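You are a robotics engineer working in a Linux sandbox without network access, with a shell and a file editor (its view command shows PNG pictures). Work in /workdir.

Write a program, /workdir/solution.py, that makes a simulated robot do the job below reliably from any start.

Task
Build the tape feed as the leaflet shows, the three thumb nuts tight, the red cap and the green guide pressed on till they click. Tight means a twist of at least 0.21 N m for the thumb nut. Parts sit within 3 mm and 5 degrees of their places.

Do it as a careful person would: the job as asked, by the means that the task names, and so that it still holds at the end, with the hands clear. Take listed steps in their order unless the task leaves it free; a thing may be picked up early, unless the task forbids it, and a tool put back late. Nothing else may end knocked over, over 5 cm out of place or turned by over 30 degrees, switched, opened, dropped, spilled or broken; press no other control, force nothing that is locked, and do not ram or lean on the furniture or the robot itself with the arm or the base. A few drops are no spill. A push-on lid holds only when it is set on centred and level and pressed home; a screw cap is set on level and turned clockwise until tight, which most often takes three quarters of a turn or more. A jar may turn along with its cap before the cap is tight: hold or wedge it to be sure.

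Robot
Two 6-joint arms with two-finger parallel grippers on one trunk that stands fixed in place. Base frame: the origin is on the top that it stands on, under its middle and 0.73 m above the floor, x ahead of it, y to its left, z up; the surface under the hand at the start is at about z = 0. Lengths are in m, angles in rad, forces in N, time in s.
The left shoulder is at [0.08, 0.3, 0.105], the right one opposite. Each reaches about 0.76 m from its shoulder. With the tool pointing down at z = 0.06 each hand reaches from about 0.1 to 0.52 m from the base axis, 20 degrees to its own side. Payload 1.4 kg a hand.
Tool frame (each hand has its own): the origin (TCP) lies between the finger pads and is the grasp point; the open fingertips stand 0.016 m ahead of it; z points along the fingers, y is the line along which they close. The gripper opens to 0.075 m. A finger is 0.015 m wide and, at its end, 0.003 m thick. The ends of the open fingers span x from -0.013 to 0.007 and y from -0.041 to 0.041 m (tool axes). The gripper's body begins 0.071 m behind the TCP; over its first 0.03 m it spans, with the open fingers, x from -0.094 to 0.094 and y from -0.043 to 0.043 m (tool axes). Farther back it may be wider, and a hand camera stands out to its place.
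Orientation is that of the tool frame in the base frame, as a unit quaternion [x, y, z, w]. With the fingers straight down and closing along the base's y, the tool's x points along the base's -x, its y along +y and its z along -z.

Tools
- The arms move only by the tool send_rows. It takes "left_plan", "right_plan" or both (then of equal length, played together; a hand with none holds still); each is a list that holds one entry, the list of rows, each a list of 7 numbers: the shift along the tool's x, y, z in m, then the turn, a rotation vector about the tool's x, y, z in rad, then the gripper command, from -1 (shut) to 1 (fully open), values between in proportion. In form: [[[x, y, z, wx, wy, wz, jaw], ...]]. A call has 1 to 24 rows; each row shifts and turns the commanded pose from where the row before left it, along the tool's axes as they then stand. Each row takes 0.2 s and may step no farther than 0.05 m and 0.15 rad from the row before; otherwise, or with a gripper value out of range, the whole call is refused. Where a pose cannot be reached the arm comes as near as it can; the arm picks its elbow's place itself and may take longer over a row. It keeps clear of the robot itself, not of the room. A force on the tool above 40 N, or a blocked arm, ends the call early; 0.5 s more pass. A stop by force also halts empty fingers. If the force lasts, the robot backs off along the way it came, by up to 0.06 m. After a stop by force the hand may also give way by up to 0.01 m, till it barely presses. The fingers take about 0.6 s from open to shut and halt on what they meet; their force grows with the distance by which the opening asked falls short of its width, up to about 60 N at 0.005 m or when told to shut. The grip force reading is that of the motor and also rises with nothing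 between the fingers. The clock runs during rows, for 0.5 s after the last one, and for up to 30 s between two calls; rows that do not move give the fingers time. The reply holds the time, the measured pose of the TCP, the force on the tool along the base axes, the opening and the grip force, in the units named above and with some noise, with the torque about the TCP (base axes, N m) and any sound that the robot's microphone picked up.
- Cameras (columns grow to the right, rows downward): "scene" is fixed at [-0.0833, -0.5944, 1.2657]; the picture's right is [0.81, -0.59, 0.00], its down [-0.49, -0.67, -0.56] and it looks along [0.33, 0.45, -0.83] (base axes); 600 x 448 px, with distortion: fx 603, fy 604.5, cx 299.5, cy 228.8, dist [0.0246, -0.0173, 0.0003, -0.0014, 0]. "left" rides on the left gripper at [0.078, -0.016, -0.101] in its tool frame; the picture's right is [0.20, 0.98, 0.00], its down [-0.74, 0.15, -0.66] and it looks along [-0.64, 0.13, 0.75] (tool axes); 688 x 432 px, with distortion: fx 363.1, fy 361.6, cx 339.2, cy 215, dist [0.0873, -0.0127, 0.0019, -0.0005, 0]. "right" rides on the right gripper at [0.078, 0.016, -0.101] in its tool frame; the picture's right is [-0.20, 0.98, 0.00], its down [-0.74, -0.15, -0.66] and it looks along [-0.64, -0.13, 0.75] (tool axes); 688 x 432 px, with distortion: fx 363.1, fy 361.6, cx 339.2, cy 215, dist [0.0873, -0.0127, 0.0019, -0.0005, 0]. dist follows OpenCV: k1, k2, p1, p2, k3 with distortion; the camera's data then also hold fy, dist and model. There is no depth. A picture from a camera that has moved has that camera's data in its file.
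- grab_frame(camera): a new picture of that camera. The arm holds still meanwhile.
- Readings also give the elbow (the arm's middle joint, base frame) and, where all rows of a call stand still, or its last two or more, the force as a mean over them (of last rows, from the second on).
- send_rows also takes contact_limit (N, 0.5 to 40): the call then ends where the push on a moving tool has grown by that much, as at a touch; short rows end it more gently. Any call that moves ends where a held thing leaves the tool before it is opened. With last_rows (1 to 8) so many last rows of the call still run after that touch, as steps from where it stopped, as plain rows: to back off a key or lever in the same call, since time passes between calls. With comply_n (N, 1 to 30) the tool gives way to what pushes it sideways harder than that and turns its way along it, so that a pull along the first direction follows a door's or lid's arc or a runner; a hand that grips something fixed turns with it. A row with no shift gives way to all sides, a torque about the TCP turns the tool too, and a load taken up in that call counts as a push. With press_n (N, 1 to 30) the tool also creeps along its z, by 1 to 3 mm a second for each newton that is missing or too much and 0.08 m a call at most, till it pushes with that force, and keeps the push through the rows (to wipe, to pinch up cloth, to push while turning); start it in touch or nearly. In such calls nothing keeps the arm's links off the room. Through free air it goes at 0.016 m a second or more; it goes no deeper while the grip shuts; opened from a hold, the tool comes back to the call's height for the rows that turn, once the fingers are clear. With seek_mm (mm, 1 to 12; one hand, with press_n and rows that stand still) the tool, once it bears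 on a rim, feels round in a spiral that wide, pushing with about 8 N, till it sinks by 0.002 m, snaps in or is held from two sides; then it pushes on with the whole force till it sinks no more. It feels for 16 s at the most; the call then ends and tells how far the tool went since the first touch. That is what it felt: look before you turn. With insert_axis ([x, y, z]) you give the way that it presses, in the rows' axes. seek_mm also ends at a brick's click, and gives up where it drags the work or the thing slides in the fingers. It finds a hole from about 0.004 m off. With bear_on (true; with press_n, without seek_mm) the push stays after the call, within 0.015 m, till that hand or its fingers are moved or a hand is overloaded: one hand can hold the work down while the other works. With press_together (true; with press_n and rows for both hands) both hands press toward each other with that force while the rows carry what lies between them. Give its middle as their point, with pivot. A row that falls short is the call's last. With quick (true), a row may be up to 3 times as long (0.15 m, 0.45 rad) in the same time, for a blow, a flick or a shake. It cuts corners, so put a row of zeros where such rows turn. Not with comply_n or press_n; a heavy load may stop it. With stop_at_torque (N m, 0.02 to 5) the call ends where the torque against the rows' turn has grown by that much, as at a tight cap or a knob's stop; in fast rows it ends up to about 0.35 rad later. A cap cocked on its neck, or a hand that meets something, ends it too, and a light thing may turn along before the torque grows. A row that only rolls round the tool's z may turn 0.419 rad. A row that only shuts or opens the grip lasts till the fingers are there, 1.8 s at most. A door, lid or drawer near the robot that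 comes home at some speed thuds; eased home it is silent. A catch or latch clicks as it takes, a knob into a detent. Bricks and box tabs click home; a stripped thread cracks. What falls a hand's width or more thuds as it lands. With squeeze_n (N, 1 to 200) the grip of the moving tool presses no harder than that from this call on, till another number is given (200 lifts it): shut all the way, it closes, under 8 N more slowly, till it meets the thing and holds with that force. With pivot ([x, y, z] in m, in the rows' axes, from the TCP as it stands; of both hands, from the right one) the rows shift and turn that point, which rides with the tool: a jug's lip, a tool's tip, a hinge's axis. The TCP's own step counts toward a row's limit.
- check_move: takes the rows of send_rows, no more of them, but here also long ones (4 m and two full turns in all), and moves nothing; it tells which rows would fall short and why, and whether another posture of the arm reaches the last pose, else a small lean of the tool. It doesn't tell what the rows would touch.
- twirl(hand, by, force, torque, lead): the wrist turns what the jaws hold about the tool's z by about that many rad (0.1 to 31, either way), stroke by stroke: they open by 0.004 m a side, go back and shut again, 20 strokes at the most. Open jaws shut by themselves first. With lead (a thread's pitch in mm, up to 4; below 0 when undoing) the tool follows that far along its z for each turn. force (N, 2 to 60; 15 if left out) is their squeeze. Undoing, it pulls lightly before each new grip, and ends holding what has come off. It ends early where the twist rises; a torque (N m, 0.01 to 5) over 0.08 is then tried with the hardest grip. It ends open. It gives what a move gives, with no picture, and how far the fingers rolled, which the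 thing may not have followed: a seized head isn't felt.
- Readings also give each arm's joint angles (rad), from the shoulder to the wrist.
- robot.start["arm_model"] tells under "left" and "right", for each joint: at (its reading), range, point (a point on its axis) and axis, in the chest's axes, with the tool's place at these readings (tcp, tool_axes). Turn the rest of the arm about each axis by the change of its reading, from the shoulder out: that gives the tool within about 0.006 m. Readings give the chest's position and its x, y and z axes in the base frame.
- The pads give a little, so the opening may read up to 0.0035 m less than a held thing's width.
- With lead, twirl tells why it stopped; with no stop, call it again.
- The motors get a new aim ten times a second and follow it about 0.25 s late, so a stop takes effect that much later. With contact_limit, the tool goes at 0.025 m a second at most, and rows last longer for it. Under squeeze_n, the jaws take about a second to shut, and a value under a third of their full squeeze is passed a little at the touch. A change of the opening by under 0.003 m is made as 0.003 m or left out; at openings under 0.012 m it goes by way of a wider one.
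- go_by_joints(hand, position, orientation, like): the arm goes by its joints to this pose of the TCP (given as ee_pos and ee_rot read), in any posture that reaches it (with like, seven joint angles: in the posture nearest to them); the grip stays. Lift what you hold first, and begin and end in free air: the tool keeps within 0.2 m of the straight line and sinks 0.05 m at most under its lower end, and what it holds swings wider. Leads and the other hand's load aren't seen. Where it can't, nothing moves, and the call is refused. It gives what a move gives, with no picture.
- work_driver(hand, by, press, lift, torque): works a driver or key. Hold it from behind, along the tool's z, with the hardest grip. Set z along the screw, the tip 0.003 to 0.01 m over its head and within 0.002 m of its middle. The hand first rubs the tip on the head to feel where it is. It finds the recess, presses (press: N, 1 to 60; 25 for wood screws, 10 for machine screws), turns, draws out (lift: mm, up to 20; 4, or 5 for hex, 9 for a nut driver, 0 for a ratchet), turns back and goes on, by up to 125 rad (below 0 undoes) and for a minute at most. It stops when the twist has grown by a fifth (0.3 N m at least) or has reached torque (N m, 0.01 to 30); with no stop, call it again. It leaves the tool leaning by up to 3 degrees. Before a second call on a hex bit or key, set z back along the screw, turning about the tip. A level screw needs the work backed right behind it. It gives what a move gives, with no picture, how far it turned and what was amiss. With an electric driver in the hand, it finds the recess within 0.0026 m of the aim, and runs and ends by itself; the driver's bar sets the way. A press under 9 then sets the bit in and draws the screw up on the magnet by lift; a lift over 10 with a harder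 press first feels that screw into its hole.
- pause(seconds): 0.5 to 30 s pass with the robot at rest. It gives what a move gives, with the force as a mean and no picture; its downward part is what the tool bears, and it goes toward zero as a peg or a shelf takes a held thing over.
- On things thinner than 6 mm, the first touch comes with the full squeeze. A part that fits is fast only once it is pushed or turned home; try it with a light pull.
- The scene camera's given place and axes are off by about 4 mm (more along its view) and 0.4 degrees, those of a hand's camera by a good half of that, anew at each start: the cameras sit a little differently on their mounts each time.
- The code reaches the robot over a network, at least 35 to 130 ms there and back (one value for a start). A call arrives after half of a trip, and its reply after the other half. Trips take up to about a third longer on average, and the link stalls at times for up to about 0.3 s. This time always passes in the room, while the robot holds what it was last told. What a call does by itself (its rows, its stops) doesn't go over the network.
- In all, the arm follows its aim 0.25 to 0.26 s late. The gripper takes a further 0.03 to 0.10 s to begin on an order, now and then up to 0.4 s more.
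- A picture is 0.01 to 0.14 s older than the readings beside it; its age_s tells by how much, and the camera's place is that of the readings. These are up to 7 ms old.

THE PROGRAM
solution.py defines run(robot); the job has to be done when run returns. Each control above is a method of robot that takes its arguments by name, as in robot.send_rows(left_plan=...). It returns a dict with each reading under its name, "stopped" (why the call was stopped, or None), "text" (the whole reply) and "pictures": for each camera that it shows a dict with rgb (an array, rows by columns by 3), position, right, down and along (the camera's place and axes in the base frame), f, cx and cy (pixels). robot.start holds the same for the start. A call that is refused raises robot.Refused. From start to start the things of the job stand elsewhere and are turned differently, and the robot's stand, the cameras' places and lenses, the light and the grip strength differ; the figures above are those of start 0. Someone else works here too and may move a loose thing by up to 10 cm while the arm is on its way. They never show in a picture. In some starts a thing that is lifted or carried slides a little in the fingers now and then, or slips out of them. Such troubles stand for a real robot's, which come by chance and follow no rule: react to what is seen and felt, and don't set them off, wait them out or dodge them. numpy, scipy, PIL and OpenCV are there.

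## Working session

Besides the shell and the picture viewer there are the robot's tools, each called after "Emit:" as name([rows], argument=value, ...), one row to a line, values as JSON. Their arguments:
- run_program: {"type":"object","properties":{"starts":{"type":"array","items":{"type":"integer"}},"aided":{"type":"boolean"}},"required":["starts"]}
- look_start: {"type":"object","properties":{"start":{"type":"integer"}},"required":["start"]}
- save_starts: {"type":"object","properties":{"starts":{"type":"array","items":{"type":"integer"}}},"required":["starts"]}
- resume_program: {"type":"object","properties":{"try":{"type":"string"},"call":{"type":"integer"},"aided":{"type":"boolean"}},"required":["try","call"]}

Start 0 reads:
t: 0.0
left_ee_pos: [0.396, 0.2958, 0.1151]
left_ee_rot: [0.0, 1.0, -0.003, -0.011]
left_wrist_force: [0.7, 0.5, 0.1]
left_torque: [-0.02, 0.04, -0.03]
left_width: 0.0749
left_grip_force: 0.0
left_joint angles: [0.009, 0.442, 0.0, 1.326, 1.395, 1.566, 0.009]
left_elbow: [0.193, 0.2989, 0.344]
right_ee_pos: [0.3978, -0.2967, 0.1205]
right_ee_rot: [0.001, 1.0, 0.002, -0.013]
right_wrist_force: [-0.5, -0.3, -0.4]
right_torque: [0.0, 0.0, 0.02]
right_width: 0.0749
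right_grip_force: 0.1
right_joint angles: [0.007, 0.457, 0.0, 1.283, 1.426, 1.567, 0.007]
right_elbow: [0.197, -0.299, 0.342]
chest position: [-0.0001, -0.0001, 0.1051]
chest axes: [[1.0, 0.0, 0.0], [0.0, 1.0, 0.0], [0.0, 0.0, 1.0]]
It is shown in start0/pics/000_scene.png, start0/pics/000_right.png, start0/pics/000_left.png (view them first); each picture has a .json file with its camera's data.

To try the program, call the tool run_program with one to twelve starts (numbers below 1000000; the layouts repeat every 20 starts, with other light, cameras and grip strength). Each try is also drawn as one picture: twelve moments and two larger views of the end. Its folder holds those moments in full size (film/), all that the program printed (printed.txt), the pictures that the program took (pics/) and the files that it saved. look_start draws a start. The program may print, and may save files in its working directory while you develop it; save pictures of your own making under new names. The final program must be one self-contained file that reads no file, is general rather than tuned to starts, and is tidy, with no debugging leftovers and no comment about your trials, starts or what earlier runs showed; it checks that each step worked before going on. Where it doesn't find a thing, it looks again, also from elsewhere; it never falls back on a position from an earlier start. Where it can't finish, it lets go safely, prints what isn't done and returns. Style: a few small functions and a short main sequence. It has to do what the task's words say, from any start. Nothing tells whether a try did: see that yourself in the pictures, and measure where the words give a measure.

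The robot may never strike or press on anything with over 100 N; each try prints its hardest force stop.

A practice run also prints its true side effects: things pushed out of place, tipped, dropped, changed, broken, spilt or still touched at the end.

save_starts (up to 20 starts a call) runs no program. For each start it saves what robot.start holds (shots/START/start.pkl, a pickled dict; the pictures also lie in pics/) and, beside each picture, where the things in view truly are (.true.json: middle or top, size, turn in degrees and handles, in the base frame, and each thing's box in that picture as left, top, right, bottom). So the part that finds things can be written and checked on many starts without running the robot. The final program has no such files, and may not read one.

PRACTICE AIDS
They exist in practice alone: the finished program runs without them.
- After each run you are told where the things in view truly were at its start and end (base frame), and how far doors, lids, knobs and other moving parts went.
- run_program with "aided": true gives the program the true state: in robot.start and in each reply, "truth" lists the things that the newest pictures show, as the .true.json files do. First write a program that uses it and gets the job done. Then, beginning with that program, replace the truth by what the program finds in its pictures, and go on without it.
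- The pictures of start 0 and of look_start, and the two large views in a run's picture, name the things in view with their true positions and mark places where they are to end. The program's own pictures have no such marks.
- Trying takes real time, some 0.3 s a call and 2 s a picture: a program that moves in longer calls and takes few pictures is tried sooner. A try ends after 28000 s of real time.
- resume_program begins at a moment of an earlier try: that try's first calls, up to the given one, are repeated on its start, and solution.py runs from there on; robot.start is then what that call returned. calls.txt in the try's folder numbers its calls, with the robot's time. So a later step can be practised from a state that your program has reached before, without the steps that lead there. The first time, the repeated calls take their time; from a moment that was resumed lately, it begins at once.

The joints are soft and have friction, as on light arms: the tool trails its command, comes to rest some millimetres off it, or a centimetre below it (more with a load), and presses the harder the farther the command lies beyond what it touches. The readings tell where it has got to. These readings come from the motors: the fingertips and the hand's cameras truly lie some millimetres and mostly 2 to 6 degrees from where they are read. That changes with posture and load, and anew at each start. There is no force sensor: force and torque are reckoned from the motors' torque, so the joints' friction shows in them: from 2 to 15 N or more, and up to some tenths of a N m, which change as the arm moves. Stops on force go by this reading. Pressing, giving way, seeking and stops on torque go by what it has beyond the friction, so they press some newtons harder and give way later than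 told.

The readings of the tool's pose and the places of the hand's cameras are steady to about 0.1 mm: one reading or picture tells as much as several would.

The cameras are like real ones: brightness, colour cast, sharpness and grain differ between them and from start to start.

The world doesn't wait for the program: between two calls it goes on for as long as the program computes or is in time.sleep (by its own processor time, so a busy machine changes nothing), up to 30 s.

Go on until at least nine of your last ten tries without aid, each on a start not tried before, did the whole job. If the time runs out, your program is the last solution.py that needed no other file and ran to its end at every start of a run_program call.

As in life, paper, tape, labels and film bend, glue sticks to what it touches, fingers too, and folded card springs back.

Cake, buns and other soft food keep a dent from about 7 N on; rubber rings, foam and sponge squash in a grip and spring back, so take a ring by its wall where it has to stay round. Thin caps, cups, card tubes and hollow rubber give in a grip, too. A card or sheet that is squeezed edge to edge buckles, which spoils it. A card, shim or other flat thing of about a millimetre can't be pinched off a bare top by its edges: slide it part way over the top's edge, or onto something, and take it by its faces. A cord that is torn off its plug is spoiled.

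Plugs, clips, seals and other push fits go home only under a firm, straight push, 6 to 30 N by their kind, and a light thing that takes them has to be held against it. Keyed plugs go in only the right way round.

```bash
cd /workdir; ls -laR . | head -50; cat start0/pics/*.json; nproc; free -g; python3 -c "import cv2, scipy, numpy; print(cv2.__version__, scipy.__version__, numpy.__version__)"; pip list 2>/dev/null
```

```text
.:
total 16
drwxr-xr-x  4 agent agent 4096 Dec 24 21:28 .
drwxr-xr-x 22 root  root  4096 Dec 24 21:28 ..
drwxr-xr-x  2 agent agent 4096 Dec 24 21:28 pics
drwxr-xr-x  3 agent agent 4096 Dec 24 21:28 start0

./pics:
total 8
drwxr-xr-x 2 agent agent 4096 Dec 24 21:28 .
drwxr-xr-x 4 agent agent 4096 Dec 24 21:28 ..

./start0:
total 12
drwxr-xr-x 3 agent agent 4096 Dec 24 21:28 .
drwxr-xr-x 4 agent agent 4096 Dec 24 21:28 ..
drwxr-xr-x 2 agent agent 4096 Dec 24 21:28 pics

./start0/pics:
total 1148
drwxr-xr-x 2 agent agent   4096 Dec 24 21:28 .
drwxr-xr-x 3 agent agent   4096 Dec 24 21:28 ..
-rw-r--r-- 1 agent agent    275 Jan  1  1970 000_left.json
-rw-r--r-- 1 agent agent 443396 Jan  1  1970 000_left.png
-rw-r--r-- 1 agent agent    278 Jan  1  1970 000_right.json
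-rw-r--r-- 1 agent agent 329163 Jan  1  1970 000_right.png
-rw-r--r-- 1 agent agent    276 Jan  1  1970 000_scene.json
-rw-r--r-- 1 agent agent 373034 Jan  1  1970 000_scene.png
{"position": [0.3192, 0.2797, 0.2176], "right": [-0.2042, 0.979, -0.001], "down": [0.7516, 0.1575, 0.6405], "along": [0.6271, 0.1301, -0.768], "f": 363.1, "cx": 339.2, "cy": 215.0, "fy": 361.6, "dist": [0.0873, -0.0127, 0.0019, -0.0005, 0], "model": "radial", "age_s": 0.032}{"position": [0.3216, -0.2798, 0.2234], "right": [0.2028, 0.9792, -0.0012], "down": [0.7554, -0.1556, 0.6365], "along": [0.6231, -0.13, -0.7713], "f": 363.1, "cx": 339.2, "cy": 215.0, "fy": 361.6, "dist": [0.0873, -0.0127, 0.0019, -0.0005, 0], "model": "radial", "age_s": 0.027}{"position": [-0.0833, -0.5944, 1.2657], "right": [0.8057, -0.5923, 0.0], "down": [-0.4925, -0.67, -0.5556], "along": [0.329, 0.4476, -0.8315], "f": 603.0, "cx": 299.5, "cy": 228.8, "fy": 604.5, "dist": [0.0246, -0.0173, 0.0003, -0.0014, 0], "model": "radial", "age_s": 0.037}2
               total        used        free      shared  buff/cache   available
Mem:               3           0           3           0           0           3
Swap:              0           0           0
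4.12.0 1.16.1 2.3.5
```

View /workdir/start0/pics/000_scene.png

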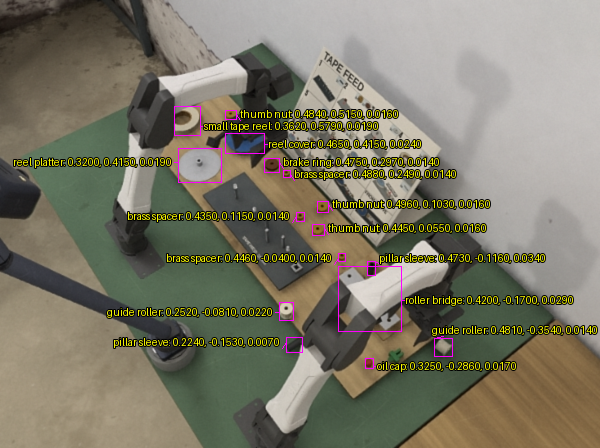

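View /workdir/start0/pics/000_right.png

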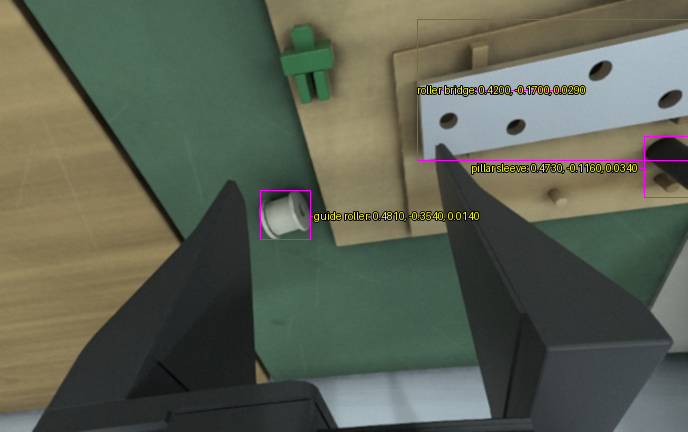

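View /workdir/start0/pics/000_left.png

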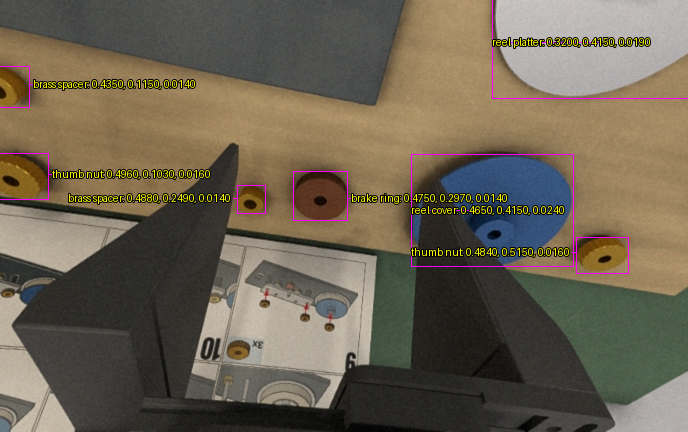

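Emit:
save_starts(starts=[0,1,2,3,4,5,6,7,8,9,10,11,12,13,14,15,16,17,18,19])

```text
shots/0: start.pkl, pics/000_scene.true.json, pics/000_right.true.json, pics/000_left.true.json
shots/1: start.pkl, pics/000_scene.true.json, pics/000_right.true.json, pics/000_left.true.json
shots/2: start.pkl, pics/000_scene.true.json, pics/000_right.true.json, pics/000_left.true.json
shots/3: start.pkl, pics/000_scene.true.json, pics/000_right.true.json, pics/000_left.true.json
shots/4: start.pkl, pics/000_scene.true.json, pics/000_right.true.json, pics/000_left.true.json
shots/5: start.pkl, pics/000_scene.true.json, pics/000_right.true.json, pics/000_left.true.json
shots/6: start.pkl, pics/000_scene.true.json, pics/000_right.true.json, pics/000_left.true.json
shots/7: start.pkl, pics/000_scene.true.json, pics/000_right.true.json, pics/000_left.true.json
shots/8: start.pkl, pics/000_scene.true.json, pics/000_right.true.json, pics/000_left.true.json
shots/9: start.pkl, pics/000_scene.true.json, pics/000_right.true.json, pics/000_left.true.json
shots/10: start.pkl, pics/000_scene.true.json, pics/000_right.true.json, pics/000_left.true.json
shots/11: start.pkl, pics/000_scene.true.json, pics/000_right.true.json, pics/000_left.true.json
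shots/12: start.pkl, pics/000_scene.true.json, pics/000_right.true.json, pics/000_left.true.json
shots/13: start.pkl, pics/000_scene.true.json, pics/000_right.true.json, pics/000_left.true.json
shots/14: start.pkl, pics/000_scene.true.json, pics/000_right.true.json, pics/000_left.true.json
shots/15: start.pkl, pics/000_scene.true.json, pics/000_right.true.json, pics/000_left.true.json
shots/16: start.pkl, pics/000_scene.true.json, pics/000_right.true.json, pics/000_left.true.json
shots/17: start.pkl, pics/000_scene.true.json, pics/000_right.true.json, pics/000_left.true.json
shots/18: start.pkl, pics/000_scene.true.json, pics/000_right.true.json, pics/000_left.true.json
shots/19: start.pkl, pics/000_scene.true.json, pics/000_right.true.json, pics/000_left.true.json
```

Emit:
look_start(start=1)

```text
t: 0.0
left_ee_pos: [0.3962, 0.2959, 0.1156]
left_ee_rot: [0.0, 1.0, -0.002, -0.009]
left_wrist_force: [0.0, 0.2, 0.9]
left_torque: [-0.03, 0.01, 0.03]
left_width: 0.0749
left_grip_force: 0.1
left_joint angles: [0.009, 0.442, 0.0, 1.325, 1.395, 1.566, 0.009]
left_elbow: [0.1931, 0.2989, 0.3441]
right_ee_pos: [0.3964, -0.2959, 0.1214]
right_ee_rot: [0.0, 1.0, 0.003, -0.016]
right_wrist_force: [-0.6, 0.2, -0.4]
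right_torque: [0.01, -0.01, -0.03]
right_width: 0.0749
right_grip_force: 0.1
right_joint angles: [0.009, 0.457, 0.0, 1.283, 1.435, 1.566, 0.009]
right_elbow: [0.1961, -0.2992, 0.3421]
chest position: [-0.0002, 0.0001, 0.1053]
chest axes: [[1.0, 0.0, 0.0], [0.0, 1.0, 0.0], [0.0, 0.0, 1.0]]
pictures: runs/002_start1/pics/000_scene.png, runs/002_start1/pics/000_right.png, runs/002_start1/pics/000_left.png
```

```bash
cd /workdir; cat shots/0/pics/000_scene.true.json; echo; cat shots/0/pics/000_right.true.json; echo; python3 -c "
import pickle
s=pickle.load(open('shots/0/start.pkl','rb'))
for k,v in s.items():
    if k=='pictures':
        for c,p in v.items(): print(c,{kk:(vv.shape if hasattr(vv,'shape') and vv.ndim>1 else vv) for kk,vv in p.items()})
    else: print(k,v)
"
```

```text
{"time_s": 0.0, "things": [{"name": "brake ring", "centre": [0.475, 0.297, 0.014], "size": [0.038, 0.038, 0.01], "yaw": -73.0, "tilt": 0, "foot_top_z": [0.009, 0.019], "box": [264, 158, 279, 172]}, {"name": "reel platter", "centre": [0.32, 0.415, 0.019], "size": [0.116, 0.116, 0.019], "yaw": -90.0, "tilt": 0, "foot_top_z": [0.009, 0.028], "box": [178, 148, 221, 182]}, {"name": "small tape reel", "centre": [0.362, 0.579, 0.019], "size": [0.1, 0.1, 0.019], "yaw": -178.0, "tilt": 0, "foot_top_z": [0.009, 0.028], "box": [174, 106, 200, 135]}, {"name": "reel cover", "centre": [0.465, 0.415, 0.024], "size": [0.104, 0.104, 0.029], "yaw": -90.0, "tilt": 0, "foot_top_z": [0.009, 0.038], "box": [225, 133, 264, 153]}, {"name": "brass spacer", "centre": [0.446, -0.04, 0.014], "size": [0.018, 0.018, 0.01], "yaw": 127.0, "tilt": 0, "foot_top_z": [0.009, 0.02], "box": [338, 253, 345, 261]}, {"name": "guide roller", "centre": [0.481, -0.354, 0.014], "size": [0.03, 0.029, 0.026], "yaw": -169.0, "tilt": 90,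 "foot_top_z": [-0.004, 0.033], "box": [434, 338, 452, 356]}, {"name": "brass spacer", "centre": [0.488, 0.249, 0.014], "size": [0.018, 0.018, 0.01], "yaw": -165.0, "tilt": 0, "foot_top_z": [0.009, 0.02], "box": [283, 170, 290, 177]}, {"name": "brass spacer", "centre": [0.435, 0.115, 0.014], "size": [0.018, 0.018, 0.01], "yaw": 95.0, "tilt": 0, "foot_top_z": [0.009, 0.02], "box": [296, 212, 304, 221]}, {"name": "guide roller", "centre": [0.252, -0.081, 0.022], "size": [0.03, 0.029, 0.026], "yaw": -139.0, "tilt": 0, "foot_top_z": [0.009, 0.035], "box": [279, 302, 293, 320]}, {"name": "pillar sleeve", "centre": [0.224, -0.153, 0.007], "size": [0.016, 0.016, 0.038], "yaw": -90.0, "tilt": 90, "foot_top_z": [-0.003, 0.018], "box": [286, 337, 302, 352]}, {"name": "pillar sleeve", "centre": [0.473, -0.116, 0.034], "size": [0.016, 0.016, 0.038], "yaw": -153.0, "tilt": 0, "foot_top_z": [0.015, 0.053], "box": [367, 261, 375, 275]}, {"name": "roller bridge", "centre": [0.42, -0.17, 0.029], "size": [0.168, 0.044, 0.008], "yaw": -90.0, "tilt": 0, "foot_top_z": [0.025, 0.033], "box": [338, 266, 401, 331]}, {"name": "thumb nut", "centre": [0.445, 0.055, 0.016], "size": [0.029, 0.029, 0.014], "yaw": 163.0, "tilt": 0, "foot_top_z": [0.009, 0.023], "box": [312, 224, 324, 235]}, {"name": "thumb nut", "centre": [0.496, 0.103, 0.016], "size": [0.029, 0.029, 0.014], "yaw": 152.0, "tilt": 0, "foot_top_z": [0.009, 0.023], "box": [317, 201, 328, 212]}, {"name": "thumb nut", "centre": [0.484, 0.515, 0.016], "size": [0.029, 0.029, 0.014], "yaw": -12.0, "tilt": 0, "foot_top_z": [0.009, 0.023], "box": [225, 110, 236, 119]}, {"name": "oil cap", "centre": [0.325, -0.286, 0.017], "size": [0.016, 0.016, 0.016], "yaw": 46.0, "tilt": 0, "foot_top_z": [0.009, 0.025], "box": [365, 358, 373, 368]}]}
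{"time_s": 0.0, "things": [{"name": "brake ring", "centre": [0.475, 0.297, 0.014], "size": [0.038, 0.038, 0.01], "yaw": -73.0, "tilt": 0, "foot_top_z": [0.009, 0.019]}, {"name": "reel platter", "centre": [0.32, 0.415, 0.019], "size": [0.116, 0.116, 0.019], "yaw": -90.0, "tilt": 0, "foot_top_z": [0.009, 0.028]}, {"name": "small tape reel", "centre": [0.362, 0.579, 0.019], "size": [0.1, 0.1, 0.019], "yaw": -178.0, "tilt": 0, "foot_top_z": [0.009, 0.028]}, {"name": "reel cover", "centre": [0.465, 0.415, 0.024], "size": [0.104, 0.104, 0.029], "yaw": -90.0, "tilt": 0, "foot_top_z": [0.009, 0.038]}, {"name": "brass spacer", "centre": [0.446, -0.04, 0.014], "size": [0.018, 0.018, 0.01], "yaw": 127.0, "tilt": 0, "foot_top_z": [0.009, 0.02]}, {"name": "guide roller", "centre": [0.481, -0.354, 0.014], "size": [0.03, 0.029, 0.026], "yaw": -169.0, "tilt": 90, "foot_top_z": [-0.004, 0.033], "box": [260, 190, 310, 239]}, {"name": "brass spacer", "centre": [0.488, 0.249, 0.014], "size": [0.018, 0.018, 0.01], "yaw": -165.0, "tilt": 0, "foot_top_z": [0.009, 0.02]}, {"name": "brass spacer", "centre": [0.435, 0.115, 0.014], "size": [0.018, 0.018, 0.01], "yaw": 95.0, "tilt": 0, "foot_top_z": [0.009, 0.02]}, {"name": "guide roller", "centre": [0.252, -0.081, 0.022], "size": [0.03, 0.029, 0.026], "yaw": -139.0, "tilt": 0, "foot_top_z": [0.009, 0.035]}, {"name": "pillar sleeve", "centre": [0.224, -0.153, 0.007], "size": [0.016, 0.016, 0.038], "yaw": -90.0, "tilt": 90, "foot_top_z": [-0.003, 0.018]}, {"name": "pillar sleeve", "centre": [0.473, -0.116, 0.034], "size": [0.016, 0.016, 0.038], "yaw": -153.0, "tilt": 0, "foot_top_z": [0.015, 0.053], "box": [644, 136, 699, 197]}, {"name": "roller bridge", "centre": [0.42, -0.17, 0.029], "size": [0.168, 0.044, 0.008], "yaw": -90.0, "tilt": 0, "foot_top_z":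 [0.025, 0.033], "box": [417, 19, 703, 160]}, {"name": "thumb nut", "centre": [0.445, 0.055, 0.016], "size": [0.029, 0.029, 0.014], "yaw": 163.0, "tilt": 0, "foot_top_z": [0.009, 0.023]}, {"name": "thumb nut", "centre": [0.496, 0.103, 0.016], "size": [0.029, 0.029, 0.014], "yaw": 152.0, "tilt": 0, "foot_top_z": [0.009, 0.023]}, {"name": "thumb nut", "centre": [0.484, 0.515, 0.016], "size": [0.029, 0.029, 0.014], "yaw": -12.0, "tilt": 0, "foot_top_z": [0.009, 0.023]}, {"name": "oil cap", "centre": [0.325, -0.286, 0.017], "size": [0.016, 0.016, 0.016], "yaw": 46.0, "tilt": 0, "foot_top_z": [0.009, 0.025]}]}
stopped None
text t: 0.0
left_ee_pos: [0.396, 0.2958, 0.1151]
left_ee_rot: [0.0, 1.0, -0.003, -0.011]
left_wrist_force: [0.7, 0.5, 0.1]
left_torque: [-0.02, 0.04, -0.03]
left_width: 0.0749
left_grip_force: 0.0
left_joint angles: [0.009, 0.442, 0.0, 1.326, 1.395, 1.566, 0.009]
left_elbow: [0.193, 0.2989, 0.344]
right_ee_pos: [0.3978, -0.2967, 0.1205]
right_ee_rot: [0.001, 1.0, 0.002, -0.013]
right_wrist_force: [-0.5, -0.3, -0.4]
right_torque: [0.0, 0.0, 0.02]
right_width: 0.0749
right_grip_force: 0.1
right_joint angles: [0.007, 0.457, 0.0, 1.283, 1.426, 1.567, 0.007]
right_elbow: [0.197, -0.299, 0.342]
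chest position: [-0.0001, -0.0001, 0.1051]
chest axes: [[1.0, 0.0, 0.0], [0.0, 1.0, 0.0], [0.0, 0.0, 1.0]]
t 0.0
left_ee_pos [0.396, 0.2958, 0.1151]
left_ee_rot [0.0, 1.0, -0.003, -0.011]
left_wrist_force [0.7, 0.5, 0.1]
left_torque [-0.02, 0.04, -0.03]
left_width 0.0749
left_grip_force 0.0
left_joint angles [0.009, 0.442, 0.0, 1.326, 1.395, 1.566, 0.009]
left_elbow [0.193, 0.2989, 0.344]
right_ee_pos [0.3978, -0.2967, 0.1205]
right_ee_rot [0.001, 1.0, 0.002, -0.013]
right_wrist_force [-0.5, -0.3, -0.4]
right_torque [0.0, 0.0, 0.02]
right_width 0.0749
right_grip_force 0.1
right_joint angles [0.007, 0.457, 0.0, 1.283, 1.426, 1.567, 0.007]
right_elbow [0.197, -0.299, 0.342]
chest position [-0.0001, -0.0001, 0.1051]
chest axes [[1.0, 0.0, 0.0], [0.0, 1.0, 0.0], [0.0, 0.0, 1.0]]
scene {'position': array([-0.0833, -0.5944,  1.2657]), 'right': array([ 0.8057, -0.5923,  0.    ]), 'down': array([-0.4925, -0.67  , -0.5556]), 'along': array([ 0.329 ,  0.4476, -0.8315]), 'f': 603.0, 'cx': 299.5, 'cy': 228.8, 'fy': 604.5, 'dist': array([ 0.0246, -0.0173,  0.0003, -0.0014,  0.    ]), 'model': 'radial', 'age_s': 0.037, 'rgb': (448, 600, 3)}
right {'position': array([ 0.3216, -0.2798,  0.2234]), 'right': array([ 0.2028,  0.9792, -0.0012]), 'down': array([ 0.7554, -0.1556,  0.6365]), 'along': array([ 0.6231, -0.13  , -0.7713]), 'f': 363.1, 'cx': 339.2, 'cy': 215.0, 'fy': 361.6, 'dist': array([ 0.0873, -0.0127,  0.0019, -0.0005,  0.    ]), 'model': 'radial', 'age_s': 0.027, 'rgb': (432, 688, 3)}
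left {'position': array([0.3192, 0.2797, 0.2176]), 'right': array([-0.2042,  0.979 , -0.001 ]), 'down': array([0.7516, 0.1575, 0.6405]), 'along': array([ 0.6271,  0.1301, -0.768 ]), 'f': 363.1, 'cx': 339.2, 'cy': 215.0, 'fy': 361.6, 'dist': array([ 0.0873, -0.0127,  0.0019, -0.0005,  0.    ]), 'model': 'radial', 'age_s': 0.032, 'rgb': (432, 688, 3)}
arm_model {'left': {'at': [0.00838, 0.44174, 0.0, 1.32662, 1.39399, 1.56504, 0.00855], 'range': [[-2.58309, 3.01942], [-1.53589, 2.05949], [0.0, 0.0], [0.03491, 3.05433], [-1.53589, 1.53589], [0.03491, 3.10669], [-2.05949, 2.05949]], 'point': [[0.06, 0.3, -0.0409], [0.08, 0.2998, 0.0], [0.08, 0.2998, 0.0], [0.1929, 0.2989, 0.2387], [0.4449, 0.2967, 0.2495], [0.4828, 0.2964, 0.1747], [0.4426, 0.2966, 0.1402]], 'axis': [[0.0, 0.0, -1.0], [0.0085, 1.0, 0.0], [0.0, 0.0, 0.0], [0.0085, 1.0, 0.0], [0.0085, 1.0, 0.0], [0.9998, -0.0085, -0.0206], [0.0207, 0.0056, 0.9998]], 'slides': [False, False, False, False, False, False, False], 'tcp': [0.3959, 0.2958, 0.0101], 'tool_axes': [[-0.9998, -0.0001, 0.0207], [-0.0003, 1.0, -0.0056], [-0.0207, -0.0056, -0.9998]]}, 'right': {'at': [0.00663, 0.4571, 0.0, 1.28352, 1.42681, 1.56678, 0.0075], 'range': [[-2.58309, 3.01942], [-1.53589, 2.05949], [0.0, 0.0], [0.03491, 3.05433], [-1.53589, 1.53589], [0.03491, 3.10669], [-2.05949, 2.05949]], 'point': [[0.06, -0.3, -0.0409], [0.08, -0.2998, 0.0], [0.08, -0.2998, 0.0], [0.1965, -0.2991, 0.2369], [0.4481, -0.2974, 0.2546], [0.4857, -0.2972, 0.1796], [0.4453, -0.2973, 0.1454]], 'axis': [[0.0, 0.0, 1.0], [-0.0066, 1.0, 0.0], [0.0, 0.0, 0.0], [-0.0066, 1.0, 0.0], [-0.0066, 1.0, 0.0], [-0.9996, -0.0066, 0.0259], [-0.026, 0.0039, -0.9997]], 'slides': [False, False, False, False, False, False, False], 'tcp': [0.3979, -0.2968, 0.0155], 'tool_axes': [[-0.9997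, 0.0009, 0.026], [0.001, 1.0, 0.0038], [-0.026, 0.0039, -0.9997]]}}
```

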